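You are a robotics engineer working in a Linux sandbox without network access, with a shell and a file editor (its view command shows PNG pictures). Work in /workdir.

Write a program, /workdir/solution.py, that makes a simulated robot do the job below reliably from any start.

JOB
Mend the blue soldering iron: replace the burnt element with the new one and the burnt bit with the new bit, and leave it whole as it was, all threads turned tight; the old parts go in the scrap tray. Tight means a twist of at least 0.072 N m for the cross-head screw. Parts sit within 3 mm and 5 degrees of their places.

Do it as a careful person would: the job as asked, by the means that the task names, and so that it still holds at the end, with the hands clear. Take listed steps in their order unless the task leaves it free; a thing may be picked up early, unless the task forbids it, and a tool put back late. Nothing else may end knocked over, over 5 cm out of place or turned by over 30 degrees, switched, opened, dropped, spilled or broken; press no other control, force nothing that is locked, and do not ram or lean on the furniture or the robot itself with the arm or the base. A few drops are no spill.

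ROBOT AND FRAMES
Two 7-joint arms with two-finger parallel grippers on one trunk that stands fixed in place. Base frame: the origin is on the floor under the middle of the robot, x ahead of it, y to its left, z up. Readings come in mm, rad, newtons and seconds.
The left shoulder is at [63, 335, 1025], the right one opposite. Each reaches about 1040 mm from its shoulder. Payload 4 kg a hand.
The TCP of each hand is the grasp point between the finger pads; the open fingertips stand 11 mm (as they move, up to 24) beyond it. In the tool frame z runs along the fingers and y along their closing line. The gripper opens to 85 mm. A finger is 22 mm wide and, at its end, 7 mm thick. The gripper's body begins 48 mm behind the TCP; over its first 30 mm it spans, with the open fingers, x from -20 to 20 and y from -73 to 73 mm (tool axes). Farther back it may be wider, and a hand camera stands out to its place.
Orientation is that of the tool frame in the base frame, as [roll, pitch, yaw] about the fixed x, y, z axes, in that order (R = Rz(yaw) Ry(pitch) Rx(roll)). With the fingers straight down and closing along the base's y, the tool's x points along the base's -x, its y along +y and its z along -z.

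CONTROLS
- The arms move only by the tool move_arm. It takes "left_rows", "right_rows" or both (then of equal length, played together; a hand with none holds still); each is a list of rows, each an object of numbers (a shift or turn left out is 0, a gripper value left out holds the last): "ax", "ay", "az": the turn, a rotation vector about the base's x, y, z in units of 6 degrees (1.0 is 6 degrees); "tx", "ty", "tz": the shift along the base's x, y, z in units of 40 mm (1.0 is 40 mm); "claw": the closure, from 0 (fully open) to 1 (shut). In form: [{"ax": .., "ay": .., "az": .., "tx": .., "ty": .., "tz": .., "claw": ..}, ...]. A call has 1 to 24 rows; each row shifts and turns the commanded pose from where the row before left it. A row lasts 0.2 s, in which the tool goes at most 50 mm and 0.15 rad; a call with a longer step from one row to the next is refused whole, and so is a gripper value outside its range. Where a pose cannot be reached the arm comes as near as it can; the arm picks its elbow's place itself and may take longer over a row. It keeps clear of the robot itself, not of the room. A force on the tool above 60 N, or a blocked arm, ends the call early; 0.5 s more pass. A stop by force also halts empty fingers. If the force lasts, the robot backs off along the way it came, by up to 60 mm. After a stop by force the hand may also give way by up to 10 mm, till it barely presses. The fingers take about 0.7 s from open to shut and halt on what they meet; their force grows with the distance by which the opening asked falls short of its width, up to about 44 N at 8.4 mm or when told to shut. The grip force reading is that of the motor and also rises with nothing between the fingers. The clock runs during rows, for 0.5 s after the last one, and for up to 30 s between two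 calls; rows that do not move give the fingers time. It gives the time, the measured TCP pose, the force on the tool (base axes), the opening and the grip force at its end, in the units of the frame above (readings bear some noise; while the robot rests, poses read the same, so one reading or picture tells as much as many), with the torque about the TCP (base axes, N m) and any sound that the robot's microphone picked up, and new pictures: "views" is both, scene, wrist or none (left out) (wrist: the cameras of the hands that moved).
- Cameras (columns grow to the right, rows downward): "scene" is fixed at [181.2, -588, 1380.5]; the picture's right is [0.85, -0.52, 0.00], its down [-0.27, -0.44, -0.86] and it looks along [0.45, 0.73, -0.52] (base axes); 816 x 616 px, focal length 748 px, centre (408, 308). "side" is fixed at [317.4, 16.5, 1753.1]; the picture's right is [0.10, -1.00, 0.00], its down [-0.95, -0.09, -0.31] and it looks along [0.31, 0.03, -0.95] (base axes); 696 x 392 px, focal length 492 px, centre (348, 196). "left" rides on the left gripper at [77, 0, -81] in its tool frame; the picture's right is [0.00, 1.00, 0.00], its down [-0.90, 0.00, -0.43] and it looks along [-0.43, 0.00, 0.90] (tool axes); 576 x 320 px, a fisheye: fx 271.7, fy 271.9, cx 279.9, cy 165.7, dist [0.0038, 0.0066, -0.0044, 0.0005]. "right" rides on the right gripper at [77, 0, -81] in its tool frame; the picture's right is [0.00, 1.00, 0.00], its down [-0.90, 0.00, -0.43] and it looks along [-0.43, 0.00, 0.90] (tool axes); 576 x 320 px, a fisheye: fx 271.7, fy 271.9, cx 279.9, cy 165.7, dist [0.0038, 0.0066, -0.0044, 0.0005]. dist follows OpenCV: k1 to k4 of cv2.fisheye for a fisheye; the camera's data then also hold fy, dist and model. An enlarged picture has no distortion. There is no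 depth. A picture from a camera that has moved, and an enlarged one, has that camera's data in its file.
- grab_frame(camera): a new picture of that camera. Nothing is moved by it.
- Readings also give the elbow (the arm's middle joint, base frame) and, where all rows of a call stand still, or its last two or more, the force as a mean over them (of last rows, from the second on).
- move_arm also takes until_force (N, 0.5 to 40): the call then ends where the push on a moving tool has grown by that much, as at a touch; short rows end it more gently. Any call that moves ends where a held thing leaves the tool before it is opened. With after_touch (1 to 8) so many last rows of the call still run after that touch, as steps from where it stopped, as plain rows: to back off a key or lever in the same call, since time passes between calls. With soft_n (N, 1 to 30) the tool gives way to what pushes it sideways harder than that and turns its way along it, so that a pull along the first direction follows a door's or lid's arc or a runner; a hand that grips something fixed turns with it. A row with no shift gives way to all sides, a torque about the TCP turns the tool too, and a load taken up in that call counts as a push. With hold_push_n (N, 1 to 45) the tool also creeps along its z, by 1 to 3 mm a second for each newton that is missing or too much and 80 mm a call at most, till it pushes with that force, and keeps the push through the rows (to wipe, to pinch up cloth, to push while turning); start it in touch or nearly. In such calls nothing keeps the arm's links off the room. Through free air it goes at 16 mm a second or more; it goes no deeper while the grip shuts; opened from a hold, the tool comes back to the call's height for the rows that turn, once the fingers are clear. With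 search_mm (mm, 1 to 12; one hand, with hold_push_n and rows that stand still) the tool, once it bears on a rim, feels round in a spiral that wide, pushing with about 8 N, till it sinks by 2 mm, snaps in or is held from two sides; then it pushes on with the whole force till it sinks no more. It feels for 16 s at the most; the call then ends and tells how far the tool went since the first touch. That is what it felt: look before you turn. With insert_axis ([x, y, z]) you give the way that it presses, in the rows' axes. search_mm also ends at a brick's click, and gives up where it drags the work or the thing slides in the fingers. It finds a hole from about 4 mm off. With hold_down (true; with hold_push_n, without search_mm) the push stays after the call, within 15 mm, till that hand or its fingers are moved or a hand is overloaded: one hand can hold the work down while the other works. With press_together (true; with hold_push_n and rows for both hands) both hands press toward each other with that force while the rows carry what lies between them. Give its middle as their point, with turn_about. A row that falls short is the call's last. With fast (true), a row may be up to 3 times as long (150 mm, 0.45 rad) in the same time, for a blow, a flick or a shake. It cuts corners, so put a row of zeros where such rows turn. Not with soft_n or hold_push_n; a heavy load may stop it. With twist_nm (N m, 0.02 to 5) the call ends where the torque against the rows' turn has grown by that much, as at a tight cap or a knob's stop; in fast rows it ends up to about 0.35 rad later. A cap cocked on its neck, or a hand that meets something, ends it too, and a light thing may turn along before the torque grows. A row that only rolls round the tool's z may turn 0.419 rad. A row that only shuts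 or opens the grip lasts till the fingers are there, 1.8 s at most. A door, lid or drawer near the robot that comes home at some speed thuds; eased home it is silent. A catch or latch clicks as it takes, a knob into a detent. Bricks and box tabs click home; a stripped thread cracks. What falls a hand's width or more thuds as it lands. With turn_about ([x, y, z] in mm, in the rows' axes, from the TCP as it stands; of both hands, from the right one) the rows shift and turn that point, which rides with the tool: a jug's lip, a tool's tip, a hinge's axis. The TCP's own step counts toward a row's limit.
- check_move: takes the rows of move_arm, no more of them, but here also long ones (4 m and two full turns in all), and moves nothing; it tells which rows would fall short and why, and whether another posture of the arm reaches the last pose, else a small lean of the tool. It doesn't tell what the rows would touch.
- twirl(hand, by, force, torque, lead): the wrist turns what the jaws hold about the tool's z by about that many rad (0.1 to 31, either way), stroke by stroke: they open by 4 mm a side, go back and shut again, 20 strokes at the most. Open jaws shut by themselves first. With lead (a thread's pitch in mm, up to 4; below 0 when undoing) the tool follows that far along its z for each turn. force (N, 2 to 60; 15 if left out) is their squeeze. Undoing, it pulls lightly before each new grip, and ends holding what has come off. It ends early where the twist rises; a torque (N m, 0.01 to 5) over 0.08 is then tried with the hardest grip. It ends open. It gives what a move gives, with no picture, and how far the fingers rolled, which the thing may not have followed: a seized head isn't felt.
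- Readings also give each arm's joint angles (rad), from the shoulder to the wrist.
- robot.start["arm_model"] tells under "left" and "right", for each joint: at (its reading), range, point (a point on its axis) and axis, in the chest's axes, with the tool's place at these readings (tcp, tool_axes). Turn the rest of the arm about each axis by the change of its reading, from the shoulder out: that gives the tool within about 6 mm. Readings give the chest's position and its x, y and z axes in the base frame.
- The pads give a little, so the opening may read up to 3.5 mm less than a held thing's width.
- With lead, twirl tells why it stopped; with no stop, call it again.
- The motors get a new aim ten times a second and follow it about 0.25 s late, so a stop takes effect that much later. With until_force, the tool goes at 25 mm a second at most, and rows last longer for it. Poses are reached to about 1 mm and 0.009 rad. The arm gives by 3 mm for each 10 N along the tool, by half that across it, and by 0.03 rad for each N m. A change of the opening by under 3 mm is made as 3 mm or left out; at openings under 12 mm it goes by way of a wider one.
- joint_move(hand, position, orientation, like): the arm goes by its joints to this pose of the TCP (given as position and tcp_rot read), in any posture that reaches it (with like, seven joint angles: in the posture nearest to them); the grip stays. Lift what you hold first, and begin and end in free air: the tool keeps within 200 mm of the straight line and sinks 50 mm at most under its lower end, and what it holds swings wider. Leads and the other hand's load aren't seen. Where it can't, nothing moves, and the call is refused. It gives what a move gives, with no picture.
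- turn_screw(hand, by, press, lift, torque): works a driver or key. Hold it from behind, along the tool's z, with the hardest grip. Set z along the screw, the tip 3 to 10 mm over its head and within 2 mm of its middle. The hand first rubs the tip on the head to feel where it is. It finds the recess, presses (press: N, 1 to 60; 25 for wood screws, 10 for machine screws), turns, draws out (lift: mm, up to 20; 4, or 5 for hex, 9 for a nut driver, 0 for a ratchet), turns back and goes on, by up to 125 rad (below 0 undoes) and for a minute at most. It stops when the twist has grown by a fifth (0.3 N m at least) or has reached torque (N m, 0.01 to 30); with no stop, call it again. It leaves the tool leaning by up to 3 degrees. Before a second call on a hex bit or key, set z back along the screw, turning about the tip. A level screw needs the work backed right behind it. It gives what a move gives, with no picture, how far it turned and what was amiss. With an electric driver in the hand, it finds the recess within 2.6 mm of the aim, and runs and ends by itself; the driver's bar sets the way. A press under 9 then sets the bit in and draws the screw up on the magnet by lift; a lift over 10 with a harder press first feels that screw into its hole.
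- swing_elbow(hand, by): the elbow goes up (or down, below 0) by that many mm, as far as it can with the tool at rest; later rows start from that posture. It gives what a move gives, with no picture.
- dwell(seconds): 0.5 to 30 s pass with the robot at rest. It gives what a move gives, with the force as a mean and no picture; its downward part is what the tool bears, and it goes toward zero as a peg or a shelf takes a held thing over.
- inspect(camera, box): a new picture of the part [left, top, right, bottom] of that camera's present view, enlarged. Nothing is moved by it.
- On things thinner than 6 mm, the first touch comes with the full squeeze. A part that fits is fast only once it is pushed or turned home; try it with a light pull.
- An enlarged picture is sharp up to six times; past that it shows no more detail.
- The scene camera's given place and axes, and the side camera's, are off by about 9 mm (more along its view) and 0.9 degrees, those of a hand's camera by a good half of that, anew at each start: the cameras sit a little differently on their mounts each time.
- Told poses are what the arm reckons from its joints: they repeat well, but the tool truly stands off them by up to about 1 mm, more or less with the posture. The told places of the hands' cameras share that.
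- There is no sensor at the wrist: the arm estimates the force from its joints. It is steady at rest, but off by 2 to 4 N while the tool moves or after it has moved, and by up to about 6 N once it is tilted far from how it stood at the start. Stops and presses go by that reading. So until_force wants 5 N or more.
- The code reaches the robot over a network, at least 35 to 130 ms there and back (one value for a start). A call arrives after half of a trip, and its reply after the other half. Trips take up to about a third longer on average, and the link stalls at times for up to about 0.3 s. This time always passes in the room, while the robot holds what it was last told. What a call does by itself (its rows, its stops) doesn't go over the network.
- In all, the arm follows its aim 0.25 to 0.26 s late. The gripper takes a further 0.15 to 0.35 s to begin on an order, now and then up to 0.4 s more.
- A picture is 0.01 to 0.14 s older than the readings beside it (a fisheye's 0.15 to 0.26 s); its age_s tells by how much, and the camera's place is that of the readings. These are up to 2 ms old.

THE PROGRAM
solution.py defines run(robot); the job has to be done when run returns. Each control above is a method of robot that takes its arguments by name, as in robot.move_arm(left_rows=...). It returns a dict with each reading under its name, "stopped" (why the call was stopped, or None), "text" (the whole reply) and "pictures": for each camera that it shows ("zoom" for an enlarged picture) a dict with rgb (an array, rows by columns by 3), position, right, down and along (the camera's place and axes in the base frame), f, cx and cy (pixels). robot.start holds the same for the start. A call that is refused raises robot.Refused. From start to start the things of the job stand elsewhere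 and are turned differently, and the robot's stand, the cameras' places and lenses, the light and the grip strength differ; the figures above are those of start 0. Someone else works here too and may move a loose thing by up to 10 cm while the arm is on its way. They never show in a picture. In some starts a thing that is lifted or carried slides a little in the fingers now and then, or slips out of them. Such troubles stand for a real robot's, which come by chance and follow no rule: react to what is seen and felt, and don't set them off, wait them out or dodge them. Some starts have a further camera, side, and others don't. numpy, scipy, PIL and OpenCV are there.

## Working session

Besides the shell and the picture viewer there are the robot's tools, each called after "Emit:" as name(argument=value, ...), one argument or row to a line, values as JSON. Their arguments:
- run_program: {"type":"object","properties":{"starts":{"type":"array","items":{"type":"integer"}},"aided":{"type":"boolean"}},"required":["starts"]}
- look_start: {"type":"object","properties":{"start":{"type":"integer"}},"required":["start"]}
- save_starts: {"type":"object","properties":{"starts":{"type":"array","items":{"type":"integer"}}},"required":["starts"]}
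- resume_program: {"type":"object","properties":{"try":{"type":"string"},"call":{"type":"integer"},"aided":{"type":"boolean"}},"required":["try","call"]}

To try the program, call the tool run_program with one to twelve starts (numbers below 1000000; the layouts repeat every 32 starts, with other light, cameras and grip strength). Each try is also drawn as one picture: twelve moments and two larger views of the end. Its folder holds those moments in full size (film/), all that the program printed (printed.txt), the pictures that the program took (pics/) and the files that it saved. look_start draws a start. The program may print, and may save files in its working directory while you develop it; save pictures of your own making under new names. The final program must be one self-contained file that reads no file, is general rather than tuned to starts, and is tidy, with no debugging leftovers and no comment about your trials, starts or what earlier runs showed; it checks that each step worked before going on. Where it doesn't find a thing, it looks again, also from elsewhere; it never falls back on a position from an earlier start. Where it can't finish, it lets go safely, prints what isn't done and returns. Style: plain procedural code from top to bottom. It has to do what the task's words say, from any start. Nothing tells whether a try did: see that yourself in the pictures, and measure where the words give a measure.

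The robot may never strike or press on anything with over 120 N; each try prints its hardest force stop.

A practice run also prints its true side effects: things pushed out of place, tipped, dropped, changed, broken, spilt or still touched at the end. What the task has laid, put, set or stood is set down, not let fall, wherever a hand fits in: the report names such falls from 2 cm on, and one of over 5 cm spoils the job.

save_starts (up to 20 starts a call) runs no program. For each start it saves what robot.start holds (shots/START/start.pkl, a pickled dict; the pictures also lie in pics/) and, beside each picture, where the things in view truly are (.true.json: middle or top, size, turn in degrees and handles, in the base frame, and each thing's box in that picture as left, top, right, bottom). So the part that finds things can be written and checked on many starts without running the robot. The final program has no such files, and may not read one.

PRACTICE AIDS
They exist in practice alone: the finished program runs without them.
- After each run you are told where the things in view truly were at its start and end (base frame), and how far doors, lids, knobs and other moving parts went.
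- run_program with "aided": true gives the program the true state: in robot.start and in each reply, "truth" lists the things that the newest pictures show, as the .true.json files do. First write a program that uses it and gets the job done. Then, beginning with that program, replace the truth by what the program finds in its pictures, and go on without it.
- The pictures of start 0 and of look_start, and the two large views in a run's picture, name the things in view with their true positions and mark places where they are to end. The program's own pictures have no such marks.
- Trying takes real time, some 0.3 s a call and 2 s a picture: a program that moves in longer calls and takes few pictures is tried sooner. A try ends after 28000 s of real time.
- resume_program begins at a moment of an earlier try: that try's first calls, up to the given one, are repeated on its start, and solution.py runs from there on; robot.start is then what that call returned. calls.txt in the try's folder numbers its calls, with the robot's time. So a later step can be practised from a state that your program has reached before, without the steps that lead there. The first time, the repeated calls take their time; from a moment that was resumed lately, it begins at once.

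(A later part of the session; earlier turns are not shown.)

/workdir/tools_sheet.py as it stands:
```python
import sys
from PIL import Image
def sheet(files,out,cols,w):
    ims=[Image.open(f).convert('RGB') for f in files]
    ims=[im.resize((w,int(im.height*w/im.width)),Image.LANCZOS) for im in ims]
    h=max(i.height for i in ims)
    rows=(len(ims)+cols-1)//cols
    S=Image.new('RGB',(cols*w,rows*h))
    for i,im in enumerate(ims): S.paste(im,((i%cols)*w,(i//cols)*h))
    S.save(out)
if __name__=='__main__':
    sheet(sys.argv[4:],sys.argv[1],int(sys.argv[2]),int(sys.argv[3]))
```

View /workdir/tmp/a.png

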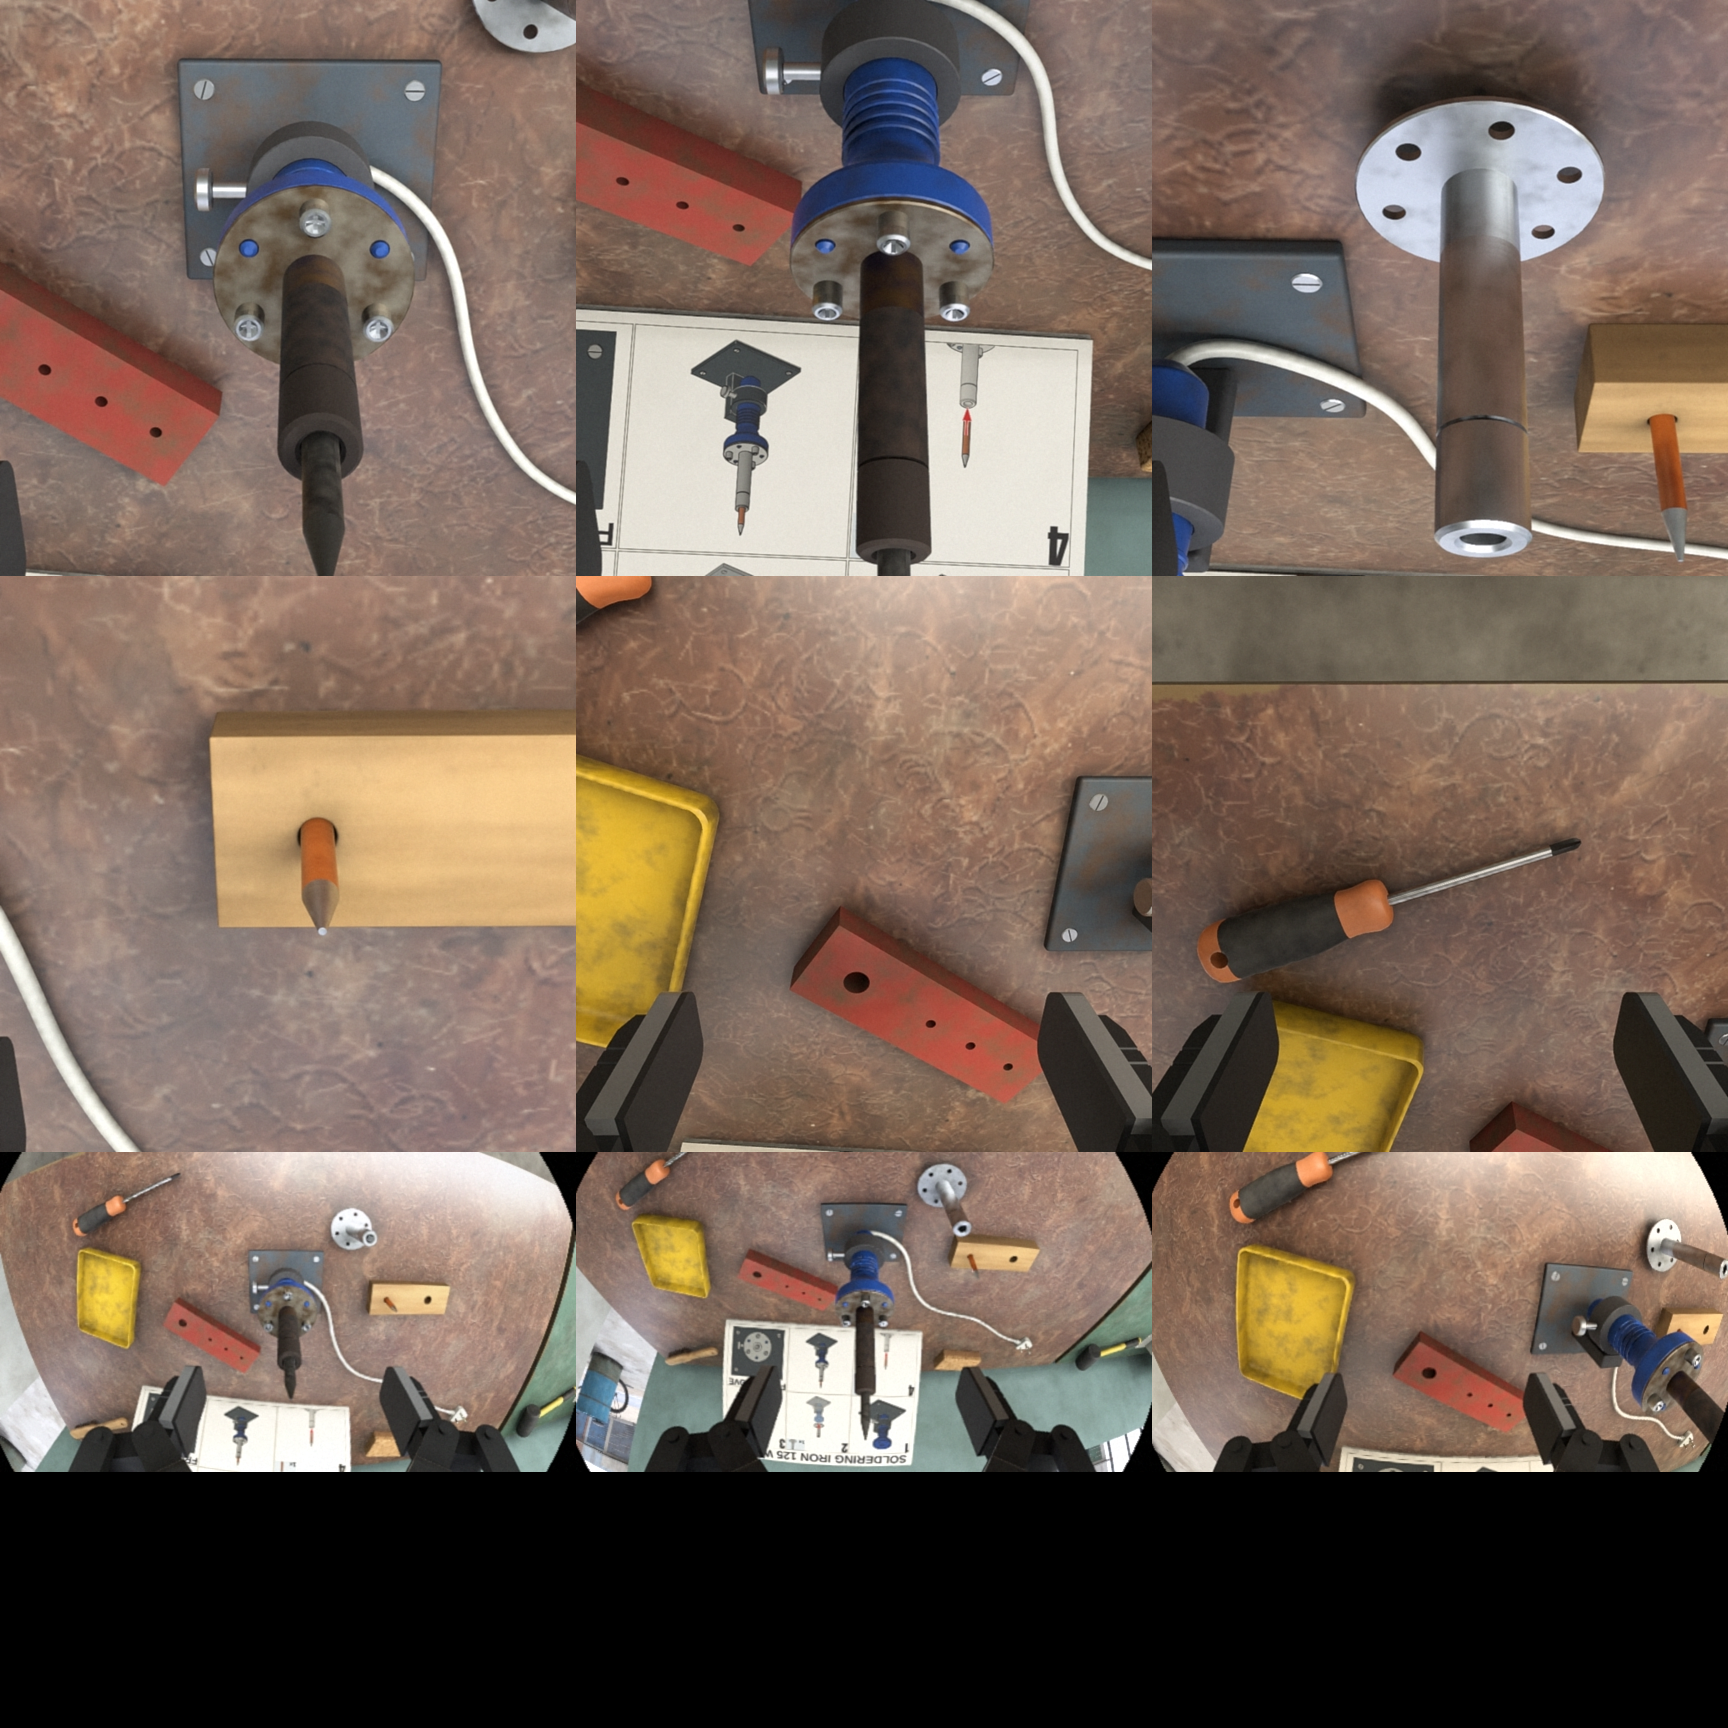

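```bash
cd /workdir; cat > kin.py <<'E'
import numpy as np, pickle
from scipy.spatial.transform import Rotation as Rot
def rotv(w):
    a=np.linalg.norm(w)
    if a<1e-12: return np.eye(3)
    k=w/a; K=np.array([[0,-k[2],k[1]],[k[2],0,-k[0]],[-k[1],k[0],0]])
    return np.eye(3)+np.sin(a)*K+(1-np.cos(a))*K@K
def fk(m,q,chest=np.array([0,0,1024.8])):
    R=np.eye(3); t=chest.copy(); P=[];A=[]
    for p,a,q0,qi in zip(m['point'],m['axis'],m['at'],q):
        p=np.array(p);a=np.array(a)/np.linalg.norm(a)
        P.append(R@p+t);A.append(R@a)
        Ri=rotv(a*(qi-q0)); t=t+R@(p-Ri@p); R=R@Ri
    return R@np.array(m['tcp'])+t, R@np.array(m['tool_axes']).T, np.array(P), np.array(A)
E
python3 - <<'E'
from kin import *
np.set_printoptions(precision=2,suppress=True)
s=pickle.load(open('shots/0/start.pkl','rb')); M=s['arm_model']
p,R,P,A=fk(M['left'],[0.405, 0.654, 0.068, 0.934, -0.042, 1.557, 2.793]); print(p,Rot.from_matrix(R).as_euler('xyz'),P[3])
p,R,P,A=fk(M['right'],[0.511, 0.527, -0.009, 1.682, 0.01, 0.932, 2.611]); print(p,Rot.from_matrix(R).as_euler('xyz'),P[3])
for h in M:
    p,R,P,A=fk(M[h],[0,0,0,0.035,0,0,0]); print(p,R,P,A,np.linalg.norm(P[5]-P[1]),sep='\n')
import json,glob
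for i in range(32):
    for f in glob.glob(f'shots/{i}/pics/*.true.json'):
        for t in json.load(open(f))['things']:
            if t['name']=='burnt element': c=np.array(t['centre'][:2])
    sc=[c+22*np.array([np.cos(a),np.sin(a)]) for a in np.radians([180,60,-60])]
    print(i,c,[int(np.linalg.norm(x-[60,330])) for x in sc],[int(np.linalg.norm(x-[60,-330])) for x in sc])
E
```

```text
[ 589.87  119.86 1043.73] [ 3.14 -0.    3.14] [ 297.65  234.02 1358.45]
[ 463.29 -100.3   891.71] [-3.14  0.    3.14] [ 247.18 -231.2  1388.51]
[  81.57  328.71 2069.02]
[[-1.    0.    0.03]
 [-0.   -1.    0.  ]
 [ 0.03  0.    1.  ]]
[[  60.    330.    896.4 ]
 [  59.97  335.37 1024.8 ]
 [  59.98  341.79 1235.21]
 [  59.95  335.4  1445.51]
 [  67.15  328.99 1653.81]
 [  70.86  328.81 1759.7 ]
 [  76.67  328.68 1927.1 ]]
[[ 0.    0.   -1.  ]
 [-0.    1.    0.  ]
 [-0.    0.    1.  ]
 [-0.    1.    0.  ]
 [ 0.03 -0.    1.  ]
 [-0.    1.   -0.  ]
 [ 0.03  0.    1.  ]]
735.0121788173515
[  81.91 -328.68 2069.02]
[[-1.    0.    0.04]
 [-0.   -1.   -0.  ]
 [ 0.04 -0.    1.  ]]
[[  60.   -330.    896.4 ]
 [  60.   -335.34 1024.8 ]
 [  60.04 -341.76 1235.17]
 [  60.01 -335.38 1445.57]
 [  67.37 -329.05 1653.89]
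 [  71.09 -328.86 1759.71]
 [  76.93 -328.69 1927.01]]
[[ 0.    0.    1.  ]
 [-0.    1.    0.  ]
 [-0.    0.   -1.  ]
 [-0.    1.    0.  ]
 [-0.04  0.   -1.  ]
 [-0.    1.    0.  ]
 [-0.04  0.   -1.  ]]
735.0190920974275
0 [625. 120.] [582, 606, 619] [705, 742, 719]
1 [575. 120.] [535, 559, 573] [667, 704, 679]
2 [625.  20.] [625, 645, 663] [646, 684, 664]
3 [675.  70.] [647, 670, 685] [715, 753, 732]
4 [675.  70.] [647, 670, 685] [715, 753, 732]
5 [625. -30.] [651, 669, 689] [620, 658, 640]
6 [675. 120.] [629, 654, 666] [744, 782, 759]
7 [625.  70.] [602, 624, 640] [674, 712, 690]
8 [675.  70.] [647, 670, 685] [715, 753, 732]
9 [575.  70.] [557, 578, 595] [634, 672, 649]
10 [625.  20.] [625, 645, 663] [646, 684, 664]
11 [575.  20.] [582, 601, 620] [604, 642, 621]
12 [625.  70.] [602, 624, 640] [674, 712, 690]
13 [575. 120.] [535, 559, 573] [667, 704, 679]
14 [575. 120.] [535, 559, 573] [667, 704, 679]
15 [625.  20.] [625, 645, 663] [646, 684, 664]
16 [575. 120.] [535, 559, 573] [667, 704, 679]
17 [575. -30.] [610, 626, 648] [577, 615, 596]
18 [575.  20.] [582, 601, 620] [604, 642, 621]
19 [575.  20.] [582, 601, 620] [604, 642, 621]
20 [625. -30.] [651, 669, 689] [620, 658, 640]
21 [625. -30.] [651, 669, 689] [620, 658, 640]
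22 [575. 120.] [535, 559, 573] [667, 704, 679]
23 [625.  70.] [602, 624, 640] [674, 712, 690]
24 [675. 120.] [629, 654, 666] [744, 782, 759]
25 [625. -30.] [651, 669, 689] [620, 658, 640]
26 [575. -30.] [610, 626, 648] [577, 615, 596]
27 [625. 170.] [566, 592, 603] [738, 775, 750]
28 [625.  20.] [625, 645, 663] [646, 684, 664]
29 [575.  70.] [557, 578, 595] [634, 672, 649]
30 [625.  70.] [602, 624, 640] [674, 712, 690]
31 [575.  70.] [557, 578, 595] [634, 672, 649]
```

```bash
cd /workdir; cat > lib0.py <<'E'
import numpy as np, cv2, json, pickle, time
from scipy.spatial.transform import Rotation as Rot
np.set_printoptions(precision=2, suppress=True, linewidth=200)
S={'T':{}}
Z=np.array([0,0,1.])
def note(r,say=None):
    for h in ('left','right'):
        if h+'_position' in r:
            S[h]=(np.array(r[h+'_position'],float), Rot.from_euler('xyz',r[h+'_tcp_rot']).as_matrix())
    S['last']=r
    if r.get('truth'):
        S['truth']=r['truth']
        for t in r['truth']: S['T'][t['name']]=t
    return r
def brief(r,h,tag=''):
    extra=[l for l in r['text'].split('\n') if not l.startswith(('left_','right_','chest','time_s','left joints','right joints'))]
    print(tag,'t',r['time_s'],h,'p',r[h+'_position'],'rot',r[h+'_tcp_rot'],'F',r[h+'_wrist_force'],'M',r[h+'_moment'],'w',r[h+'_gripper_width'],r[h+'_gripper_force'],'q',r[h+'_joint angles'],extra)
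def ori(az,tilt):
    a,t=np.radians(az),np.radians(tilt); u=np.array([np.cos(a),np.sin(a),0])
    z=-np.sin(t)*u-np.cos(t)*Z; x=-np.cos(t)*u+np.sin(t)*Z
    return np.column_stack([x,np.cross(z,x),z])
def row(d=(0,0,0),w=(0,0,0),claw=None):
    t=np.array(d,float)/40; a=np.degrees(w)/6
    r={k:float(v) for k,v in zip(('tx','ty','tz','ax','ay','az'),[*t,*a])}
    if claw is not None: r['claw']=float(claw)
    return r
def rows_to(p0,R0,p,R,step=45,astep=0.14,claw=None):
    d=np.array(p,float)-p0; w=Rot.from_matrix(R@R0.T).as_rotvec()
    n=int(max(1,np.ceil(np.linalg.norm(d)/step),np.ceil(np.linalg.norm(w)/astep)))
    return [row(d/n,w/n,claw) for _ in range(n)]
def play(robot,h,rows,**kw):
    for i in range(0,len(rows),24):
        r=note(robot.move_arm(**{h+'_rows':rows[i:i+24]},**kw))
        if r['stopped']: print('STOP',r['stopped']); break
    return r
def go(robot,h,p=None,R=None,step=45,claw=None,**kw):
    p0,R0=S[h]
    if R is None: R=R0
    if p is None: p=p0
    r=play(robot,h,rows_to(p0,R0,p,R,step,claw=claw),**kw)
    e=err(h,p,R)
    if np.linalg.norm(e[0])>2 or np.linalg.norm(e[1])>1: print('  short',h,np.array(p),e)
    return r
def fine(robot,h,p,R,n=2):
    for _ in range(n): r=go(robot,h,p,R)
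    return r
def by(robot,h,d,**kw): return go(robot,h,S[h][0]+d,**kw)
def grip(robot,h,w):
    return play(robot,h,[row(claw=np.clip(1-w/85.,0,1))])
def err(h,p,R):
    return S[h][0]-p, np.degrees(Rot.from_matrix(S[h][1]@R.T).as_rotvec())
CAM=np.array([77,0,-81.]); CAL=np.array([-0.4293,0,0.9031])
def lookpose(target,dist,R):
    return np.array(target,float)-R@(CAM+CAL*dist)
def zoom(robot,cam,P,half):
    pic=robot.start['pictures'].get(cam) if cam in('scene','side') else None
    if pic is None:
        if cam in ('scene','side'):
            pic=pickle.load(open('/workdir/shots/%d/start.pkl'%START,'rb'))['pictures'][cam]
        else:
            p,R=S[cam]; pic=dict(position=p+R@CAM,right=R[:,1],down=R@[-.9031,0,-.4293],along=R@CAL,f=271.7,cx=279.9,cy=165.7,model='fisheye')
    d=np.array(P,float)-pic['position']; c=np.array([d@pic['right'],d@pic['down'],d@pic['along']])
    if pic.get('model'):
        rr=np.hypot(*c[:2]); uv=c[:2]/rr*np.arctan2(rr,c[2])*pic['f']+[pic['cx'],pic['cy']]
    else: uv=c[:2]/c[2]*pic['f']+[pic['cx'],pic['cy']]
    s=half/np.linalg.norm(d)*pic['f']
    try:
        return note(robot.inspect(camera=cam,box=[int(uv[0]-s),int(uv[1]-s),int(uv[0]+s),int(uv[1]+s)]))
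    except robot.Refused as e: print('zoom refused',e)
def show(*names):
    for t in S.get('truth',[]):
        if not names or any(n in t['name'] for n in names): print('   ',{k:v for k,v in t.items() if k not in('size','box')})
START=0
E
cat > e.py <<'E'
def run(robot):
    note(robot.start)
    t0=time.time()
    I=np.array([625,120,0.])
    go(robot,'left',[400,400,1150],ori(90,0))
    go(robot,'right',[450,-100,1150],ori(300,0))
    R=ori(230,60)
    r=go(robot,'right',I+[0,0,982]-R[:,2]*100,R,claw=0.6); brief(r,'right')
    p=I+[0,0,982]-R[:,2]*12
    r=fine(robot,'right',p,R); brief(r,'right'); print(err('right',p,R))
    r=grip(robot,'right',0); brief(r,'right','grip')
    zoom(robot,'scene',I+[0,0,982],60); zoom(robot,'right',I+[0,0,982],40)
    for k in range(12):
        r=play(robot,'right',[row((0,0,3))]); brief(r,'right','pull')
    r=by(robot,'right',[0,0,30],views='wrist'); show('bit')
    # lay in the tray
    T=np.array([656,-222,744.]); 
    R=ori(230,-10)
    go(robot,'right',T+[0,0,300],R)
    r=go(robot,'right',T+[0,0,60],R)
    r=go(robot,'right',T+[0,0,15],R,until_force=6); brief(r,'right','touch')
    zoom(robot,'scene',T,80)
    r=grip(robot,'right',30); brief(r,'right','open')
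    by(robot,'right',[0,0,150],views='wrist'); show('bit')
    print('real',time.time()-t0)
    # driver
    c=np.array([498,-128,756.]); u=np.array([np.cos(np.radians(107)),np.sin(np.radians(107)),0])
    g=c-u*(102-86)
    R=ori(287,0)
    go(robot,'right',g+[0,0,100],R,claw=0.3)
    fine(robot,'right',g+[0,0,11],R)
    r=grip(robot,'right',0); brief(r,'right','grip driver')
    zoom(robot,'scene',g,120)
    by(robot,'right',[0,0,200])
    H=np.array([400,0,1000.])
    go(robot,'right',[400,-60,1000],ori(200,0))
    r=go(robot,'right',H+[0,0,11],ori(90,0),views='both'); brief(r,'right','handover'); show('driver')
    R=ori(90,90)
    r=go(robot,'left',H+[0,150,0],R,claw=0.3); brief(r,'left')
    r=fine(robot,'left',H+[0,86-43,0],R); brief(r,'left')
    r=go(robot,'left',views='both'); show('driver')
    r=grip(robot,'left',0); brief(r,'left','grip'); brief(r,'right')
    r=grip(robot,'right',70); brief(r,'left','released')
    r=by(robot,'right',[0,0,80],views='both'); show('driver')
    go(robot,'right',[400,-250,1100],ori(180,0))
    r=go(robot,'left',[480,150,1100],ori(90,0)); brief(r,'left')
    r=go(robot,'left',[480,150,1100],ori(180,0),views='both'); brief(r,'left'); show('driver')
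    print('real',time.time()-t0)
E
cat lib0.py e.py > solution.py
```

```text
(no output)
```

Emit:
run_program(
  starts=[0],
  aided=true,
)

```text
start 0: the program ran to its end; ended at 70 s after 45 calls; force stops 0; side effects: bay screwdriver is still touched; picture: runs/005_start0/film.png
truly, at the start (base frame, mm): new element middle [552.0, 212.0, 789.0], turned 19.0 degrees; new bit middle [655.0, 275.0, 777.0], turned -89.0 degrees; cross-head screw middle [636.0, 101.0, 882.0], turned -90.0 degrees; cross-head screw middle [603.0, 120.0, 882.0], turned -90.0 degrees; burnt element middle [625.0, 120.0, 918.0], turned -90.0 degrees; burnt bit middle [625.0, 120.0, 977.0], turned -90.0 degrees; iron scrap top [656.0, -192.0, 744.0], turned -108.0 degrees
truly, at the end (base frame, mm): new element middle [552.0, 212.0, 789.0], turned 19.0 degrees; new bit middle [655.0, 275.0, 777.0], turned -89.0 degrees; cross-head screw middle [636.0, 101.0, 882.0], turned -90.0 degrees; cross-head screw middle [636.0, 139.0, 882.0], turned -90.0 degrees; cross-head screw middle [603.0, 120.0, 882.0], turned -90.0 degrees; burnt element middle [625.0, 120.0, 918.0], turned -90.0 degrees; burnt bit middle [623.0, -165.0, 748.0], turned -74.0 degrees; iron scrap top [656.0, -191.0, 744.0], turned -108.0 degrees; cross screwdriver middle [480.0, 149.0, 1039.0], turned -15.0 degrees; spares block middle [654.0, 320.0, 751.0], turned -89.0 degrees; scrap tray middle [656.0, -191.0, 752.0], turned -108.0 degrees
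, -165.0, 748.0], 'yaw': -74.0, 'tilt': 90, 'foot_top_z': [743.0, 754.0]}
real 55.47368097305298
grip driver t 40.1 right p [502.8, -143.0, 766.4] rot [3.14, 0.0, 1.871] F [-0.9, -1.9, 0.7] M [0.25, -0.13, 0.13] w 26.5 44.4 q [0.679, 0.799, 0.442, 1.745, -0.49, 0.709, 1.895] []
zoom refused 653 is not a number from 0 to 616
handover t 48.9 right p [399.4, -0.5, 1011.6] rot [3.14, 0.0, -1.571] F [-0.8, -1.5, 0.3] M [0.19, -0.09, 0.12] w 26.0 43.5 q [1.517, 0.763, 1.463, 1.464, -0.757, 1.574, -1.667] []
    {'name': 'cross screwdriver', 'centre': [400.0, -15.0, 1002.0], 'yaw': -90.0, 'tilt': 10, 'foot_top_z': [981.0, 1023.0], 'handles': [[401.0, 41.0, 1000.0]]}
 t 52.0 left p [400.8, 149.9, 1000.4] rot [0.326, -1.57, 1.247] F [1.0, -0.9, 0.3] M [-0.34, 0.31, -0.41] w 59.2 0.0 q [-0.291, 0.827, 0.103, 2.145, -1.229, 1.703, 3.007] []
 t 54.2 left p [401.3, 43.3, 1000.5] rot [1.023, -1.571, 0.544] F [0.9, -2.0, -0.4] M [-0.42, 0.25, -0.66] w 59.2 0.0 q [-0.087, 0.819, -0.024, 2.211, -1.496, 1.562, 3.028] []
    {'name': 'cross screwdriver', 'centre': [401.0, -15.0, 1002.0], 'yaw': -90.0, 'tilt': 10, 'foot_top_z': [981.0, 1023.0], 'handles': [[401.0, 41.0, 1000.0]]}
grip t 57.0 left p [401.2, 43.3, 1000.4] rot [-2.04, -1.57, -2.674] F [0.8, -1.9, -0.3] M [-0.42, 0.22, -0.66] w 31.5 44.6 q [-0.087, 0.819, -0.024, 2.211, -1.496, 1.562, 3.028] []
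 t 57.0 right p [399.8, -0.6, 1011.4] rot [3.14, 0.002, -1.571] F [0.2, -0.5, 1.5] M [0.04, 0.09, 0.09] w 26.0 43.8 q [1.515, 0.763, 1.463, 1.464, -0.759, 1.574, -1.665] []
released t 59.2 left p [401.3, 43.3, 1000.2] rot [-1.213, -1.571, 2.782] F [1.0, -2.0, -0.5] M [-0.41, 0.16, -0.61] w 31.5 44.1 q [-0.087, 0.819, -0.024, 2.211, -1.497, 1.56, 3.028] []
    {'name': 'cross screwdriver', 'centre': [401.0, -15.0, 1002.0], 'yaw': -90.0, 'tilt': 10, 'foot_top_z': [980.0, 1023.0], 'handles': [[401.0, 41.0, 999.0]]}
 t 66.4 left p [480.6, 150.0, 1101.9] rot [-3.133, 0.0, -1.574] F [-1.3, -0.8, -0.2] M [0.0, -0.33, -0.03] w 31.5 43.9 q [0.567, 0.34, 0.248, 1.269, -0.079, 1.534, 1.244] []
  short left [ 480  150 1100] (array([-1.6, -0.1, -2.1]), array([-0.38, -0.11, -0.23]))
 t 69.5 left p [478.4, 149.9, 1097.9] rot [3.135, -0.002, -0.004] F [1.3, -0.6, 0.1] M [0.03, 0.22, 0.15] w 31.5 43.5 q [0.752, 0.358, 0.539, 1.292, -0.187, 1.538, -0.232] []
    {'name': 'cross screwdriver', 'centre': [480.0, 149.0, 1039.0], 'yaw': -15.0, 'tilt': 88, 'foot_top_z': [937.0, 1142.0], 'handles': [[478.0, 150.0, 1096.0]]}
real 106.9453136920929
```

```bash
cd /workdir; head -30 runs/005_start0/printed.txt | cut -c1-260; ls runs/005_start0/pics/*.png; python3 tools_sheet.py tmp/a.png 3 576 $(ls runs/005_start0/pics/*.png | grep -v 000_ | head -12)
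```

```text
 t 9.1 right p [570.0, 53.7, 1031.8] rot [3.133, -1.047, 0.884] F [1.8, -0.8, 0.7] M [0.0, -0.07, 0.33] w 34.5 0.0 q [0.454, 0.4, -0.038, 1.972, -2.189, 0.4, 2.445] []
 t 11.0 right p [618.1, 112.1, 988.0] rot [3.138, -1.046, 0.874] F [0.7, -0.1, 1.6] M [-0.09, 0.03, 0.12] w 34.5 0.0 q [0.571, 0.599, 0.03, 1.789, -2.307, 0.391, 2.501] []
(array([-0.22,  0.06,  0.  ]), array([-0.12, -0.03, -0.1 ]))
grip t 12.4 right p [617.3, 113.2, 988.3] rot [3.14, -1.046, 0.874] F [-0.8, -0.3, 2.2] M [0.08, 0.08, 0.28] w 7.5 43.8 q [0.569, 0.599, 0.026, 1.789, -2.306, 0.393, 2.499] []
zoom refused 323 is not a number from 0 to 320
pull t 13.6 right p [617.1, 113.0, 988.6] rot [-3.14, -1.044, 0.871] F [-0.7, 0.8, 0.3] M [0.15, 0.04, 0.31] w 7.5 43.6 q [0.567, 0.597, 0.023, 1.787, -2.3, 0.389, 2.494] []
pull t 14.4 right p [617.5, 112.8, 992.2] rot [-3.133, -1.042, 0.866] F [-1.9, 1.2, -0.8] M [0.15, -0.04, 0.2] w 7.5 44.2 q [0.555, 0.592, 0.007, 1.782, -2.276, 0.375, 2.473] []
pull t 15.2 right p [617.4, 112.7, 995.6] rot [-3.133, -1.042, 0.866] F [-2.6, 0.1, 0.1] M [0.09, 0.03, 0.23] w 7.5 44.2 q [0.55, 0.586, 0.0, 1.778, -2.264, 0.368, 2.461] []
pull t 16.1 right p [617.7, 112.9, 999.6] rot [-3.134, -1.043, 0.867] F [-2.2, 0.1, -0.7] M [0.16, 0.0, 0.3] w 7.5 43.8 q [0.543, 0.579, -0.009, 1.773, -2.248, 0.358, 2.449] []
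pull t 16.9 right p [617.6, 112.9, 1002.5] rot [-3.133, -1.043, 0.866] F [-1.6, 0.4, 0.4] M [0.09, 0.17, 0.22] w 7.5 44.1 q [0.538, 0.574, -0.017, 1.77, -2.236, 0.351, 2.436] []
pull t 17.7 right p [617.6, 112.9, 1005.3] rot [-3.133, -1.046, 0.865] F [-1.1, 3.8, 1.1] M [-0.17, 0.24, -0.04] w 7.5 43.2 q [0.534, 0.571, -0.023, 1.77, -2.227, 0.347, 2.429] []
pull t 18.6 right p [617.7, 112.8, 1007.9] rot [-3.131, -1.042, 0.864] F [-1.7, 2.3, -1.0] M [0.07, 0.08, 0.11] w 7.5 43.4 q [0.525, 0.567, -0.035, 1.765, -2.208, 0.335, 2.412] []
pull t 19.6 right p [618.7, 111.4, 1011.5] rot [-3.14, -1.044, 0.869] F [1.4, 0.1, -0.3] M [-0.01, 0.02, 0.23] w 7.5 43.8 q [0.524, 0.56, -0.035, 1.763, -2.201, 0.328, 2.407] []
pull t 20.4 right p [618.2, 112.1, 1015.0] rot [-3.141, -1.044, 0.873] F [0.1, 0.8, 1.7] M [-0.29, -0.03, 0.07] w 7.5 43.8 q [0.517, 0.555, -0.047, 1.758, -2.183, 0.318, 2.393] []
pull t 21.2 right p [618.3, 112.0, 1018.1] rot [-3.138, -1.044, 0.869] F [1.8, -0.2, 0.6] M [-0.16, -0.01, 0.27] w 7.5 43.8 q [0.51, 0.552, -0.058, 1.754, -2.169, 0.311, 2.379] []
pull t 22.1 right p [618.4, 111.5, 1020.9] rot [3.141, -1.044, 0.873] F [1.5, 0.2, 0.4] M [-0.19, 0.02, 0.28] w 7.5 43.5 q [0.503, 0.546, -0.066, 1.751, -2.152, 0.302, 2.365] []
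pull t 22.9 right p [618.5, 111.8, 1023.8] rot [-3.138, -1.046, 0.869] F [0.3, 0.9, -0.4] M [-0.17, -0.24, 0.11] w 7.5 43.7 q [0.496, 0.543, -0.079, 1.747, -2.136, 0.293, 2.351] []
    {'name': 'new bit', 'centre': [655.0, 275.0, 777.0], 'yaw': -89.0, 'tilt': 0, 'foot_top_z': [746.0, 808.0]}
    {'name': 'burnt bit', 'centre': [627.0, 118.0, 1043.0], 'yaw': -88.0, 'tilt': 0, 'foot_top_z': [1011.0, 1074.0]}
STOP stopped in row 2 (right hand): the force on the tool changed by as much as was asked; the commanded pose now lies on the row's line, as far along as the tool got
  short right [ 656. -222.  759.] (array([ 0.4, -0.8, 31.9]), array([-0.28, -0.03,  0.17]))
touch t 31.8 right p [656.4, -222.8, 790.9] rot [3.138, 0.178, 0.875] F [3.0, -3.2, 3.9] M [0.36, 0.43, 0.0] w 7.5 44.1 q [0.518, 1.133, 0.756, 0.99, -0.559, 1.344, 0.962] ["stopped in row 2 (right hand): the force on the tool changed by as much as was asked; 
open t 33.2 right p [655.5, -222.1, 790.9] rot [3.14, 0.171, 0.875] F [2.0, -3.6, 2.0] M [0.47, 0.24, 0.01] w 30.5 0.1 q [0.52, 1.126, 0.754, 1.004, -0.562, 1.332, 0.969] []
    {'name': 'new bit', 'centre': [655.0, 275.0, 777.0], 'yaw': -89.0, 'tilt': 0, 'foot_top_z': [746.0, 808.0]}
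    {'name': 'burnt bit', 'centre': [623.0, -165.0, 748.0], 'yaw': -74.0, 'tilt': 90, 'foot_top_z': [743.0, 754.0]}
real 55.47368097305298
grip driver t 40.1 right p [502.8, -143.0, 766.4] rot [3.14, 0.0, 1.871] F [-0.9, -1.9, 0.7] M [0.25, -0.13, 0.13] w 26.5 44.4 q [0.679, 0.799, 0.442, 1.745, -0.49, 0.709, 1.895] []
zoom refused 653 is not a number from 0 to 616
handover t 48.9 right p [399.4, -0.5, 1011.6] rot [3.14, 0.0, -1.571] F [-0.8, -1.5, 0.3] M [0.19, -0.09, 0.12] w 26.0 43.5 q [1.517, 0.763, 1.463, 1.464, -0.757, 1.574, -1.667] []
    {'name': 'cross screwdriver', 'centre': [400.0, -15.0, 1002.0], 'yaw': -90.0, 'tilt': 10, 'foot_top_z': [981.0, 1023.0], 'handles': [[401.0, 41.0, 1000.0]]}
runs/005_start0/pics/000_left.png
runs/005_start0/pics/000_right.png
runs/005_start0/pics/000_scene.png
runs/005_start0/pics/000_side.png
runs/005_start0/pics/009_zoom.png
runs/005_start0/pics/024_right.png
runs/005_start0/pics/029_zoom.png
runs/005_start0/pics/031_right.png
runs/005_start0/pics/041_right.png
runs/005_start0/pics/041_scene.png
runs/005_start0/pics/046_left.png
runs/005_start0/pics/046_scene.png
runs/005_start0/pics/049_right.png
runs/005_start0/pics/049_scene.png
runs/005_start0/pics/053_left.png
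runs/005_start0/pics/053_scene.png
```

View /workdir/tmp/a.png

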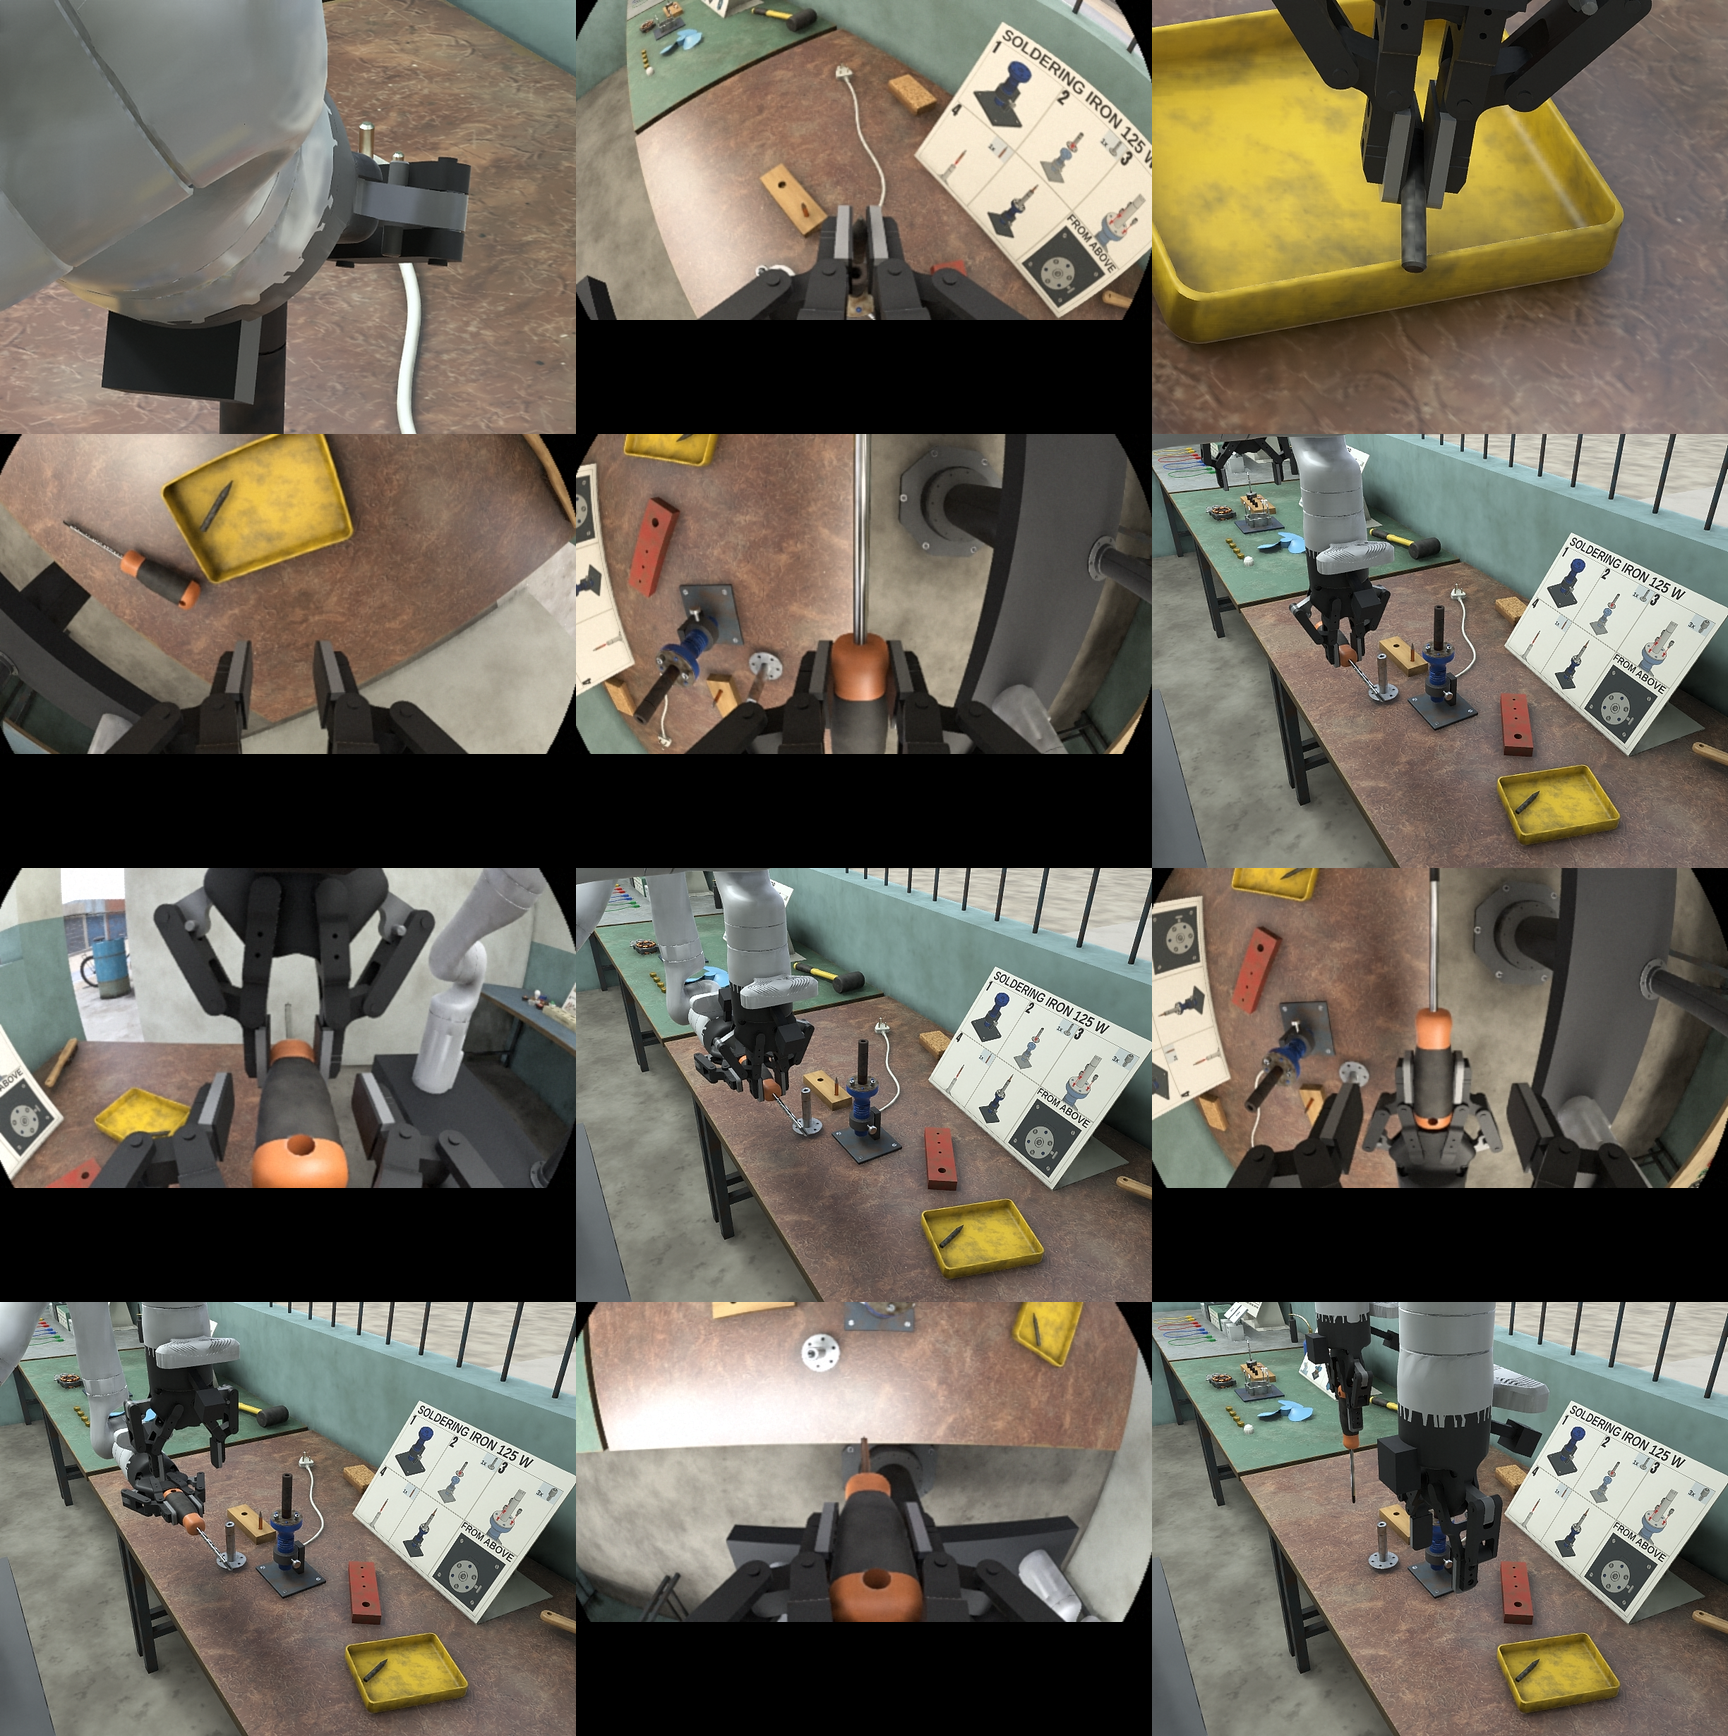

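```bash
cd /workdir; tail -2 runs/005_start0/calls.txt; python3 - <<'E'
s=open('lib0.py').read()
s=s.replace("box=[int(uv[0]-s),int(uv[1]-s),int(uv[0]+s),int(uv[1]+s)]))","box=[max(0,int(uv[0]-s)),max(0,int(uv[1]-s)),min(W,int(uv[0]+s)),min(H,int(uv[1]+s))]))").replace("    try:\n        return note(robot.inspect","    W,H={'scene':(816,616),'side':(696,392)}.get(cam,(576,320))\n    try:\n        return note(robot.inspect")
open('lib0.py','w').write(s)
E
cat > e.py <<'E'
def run(robot):
    note(robot.start)
    t0=time.time()
    I=np.array([625,120,0.])
    sc=np.array([603,120,891.])
    R=ori(270,90)
    Rr=ori(262,50)
    go(robot,'right',[500,-200,1050],Rr)
    go(robot,'right',lookpose(sc,190,Rr),Rr)
    tip=np.array([4.7,0.7,161.])
    R=ori(180,0)
    go(robot,'left',sc+[-40,0,110]-R@tip,R)
    go(robot,'left',sc+[-40,0,10]-R@tip,R)
    r=fine(robot,'left',sc+[0,0,6]-R@tip,R); brief(r,'left')
    zoom(robot,'right',sc,30); show('driver','screw')
    r=note(robot.turn_screw(hand='left',by=-6.28,press=10)); brief(r,'left'); print('real',time.time()-t0)
    zoom(robot,'right',sc,30); show('driver','screw')
    r=note(robot.turn_screw(hand='left',by=-20,press=10)); brief(r,'left'); print('real',time.time()-t0)
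    zoom(robot,'right',sc,30); show('driver','screw')
    print({k:v for k,v in r.items() if not k.startswith(('left','right','text','truth','pictures'))})
E
cat lib0.py e.py > solution.py
```

```text
42 66.4 s move_arm
43 69.5 s move_arm
```

Emit:
resume_program(
  try="runs/005_start0",
  call=45,
  aided=true,
)

```text
refused: call: 1 to 43 in that try
```

Emit:
resume_program(
  try="runs/005_start0",
  call=43,
  aided=true,
)

```text
start 0: the program crashed; ended at 80 s after 8 calls; force stops 0; side effects: bay screwdriver is still touched; picture: runs/006_start0/film.png
truly, at the start (base frame, mm): new element middle [552.0, 212.0, 789.0], turned 19.0 degrees; new bit middle [655.0, 275.0, 777.0], turned -89.0 degrees; cross-head screw middle [636.0, 101.0, 882.0], turned -90.0 degrees; cross-head screw middle [603.0, 120.0, 882.0], turned -90.0 degrees; burnt element middle [625.0, 120.0, 918.0], turned -90.0 degrees; burnt bit middle [625.0, 120.0, 977.0], turned -90.0 degrees; iron scrap top [656.0, -192.0, 744.0], turned -108.0 degrees
truly, at the end (base frame, mm): new element middle [552.0, 212.0, 789.0], turned 19.0 degrees; new bit middle [655.0, 275.0, 777.0], turned -89.0 degrees; cross-head screw middle [636.0, 101.0, 882.0], turned -90.0 degrees; cross-head screw middle [636.0, 139.0, 882.0], turned -90.0 degrees; cross-head screw middle [603.0, 120.0, 882.0], turned -90.0 degrees; burnt element middle [625.0, 120.0, 918.0], turned -90.0 degrees; burnt bit middle [623.0, -165.0, 748.0], turned -74.0 degrees; iron scrap top [656.0, -191.0, 744.0], turned -108.0 degrees; cross screwdriver middle [600.0, 121.0, 1000.0], turned 2.0 degrees; screw block middle [726.0, -1.0, 751.0], turned -124.0 degrees; scrap tray middle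 [656.0, -191.0, 752.0], turned -108.0 degrees; spares block middle [654.0, 320.0, 751.0], turned -89.0 degrees; white mains cord middle [792.0, 292.0, 745.0]; leaflet middle [965.0, 31.0, 873.0], turned -96.0 degrees
 t 79.3 left p [599.3, 120.5, 1058.3] rot [-3.138, 0.002, 0.005] F [-1.3, -0.9, -3.0] M [-0.11, -0.2, -0.03] w 31.5 43.9 q [0.578, 0.703, 0.524, 0.85, -0.328, 1.656, -0.195] []
    {'name': 'cross-head screw', 'centre': [636.0, 101.0, 882.0], 'yaw': -90.0, 'tilt': 0, 'foot_top_z': [872.0, 891.0]}
    {'name': 'cross-head screw', 'centre': [636.0, 139.0, 882.0], 'yaw': -90.0, 'tilt': 0, 'foot_top_z': [872.0, 891.0]}
    {'name': 'cross-head screw', 'centre': [603.0, 120.0, 882.0], 'yaw': -90.0, 'tilt': 0, 'foot_top_z': [872.0, 891.0]}
    {'name': 'cross screwdriver', 'centre': [600.0, 121.0, 1000.0], 'yaw': 2.0, 'tilt': 88, 'foot_top_z': [897.0, 1102.0], 'handles': [[598.0, 121.0, 1056.0]]}
    {'name': 'screw block', 'centre': [726.0, -1.0, 751.0], 'yaw': -124.0, 'tilt': 0, 'foot_top_z': [740.0, 762.0]}
Traceback (most recent call last):
  File "solution.py", line 90, in run
    r=note(robot.turn_screw(hand='left',by=-6.28,press=10)); brief(r,'left'); print('real',time.time()-t0)
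           ~~~~~~~~~~~~~~~~^^^^^^^^^^^^^^^^^^^^^^^^^^^^^^^
Refused: null is not a number from 0 to 20
```

```bash
cd /workdir; tail -3 runs/006_start0/calls.txt; sed -i 's/press=10)/press=10,lift=4,torque=1.0)/' e.py; cat lib0.py e.py > solution.py
```

```text
48 78.4 s move_arm
49 79.3 s move_arm
50 79.4 s inspect
```

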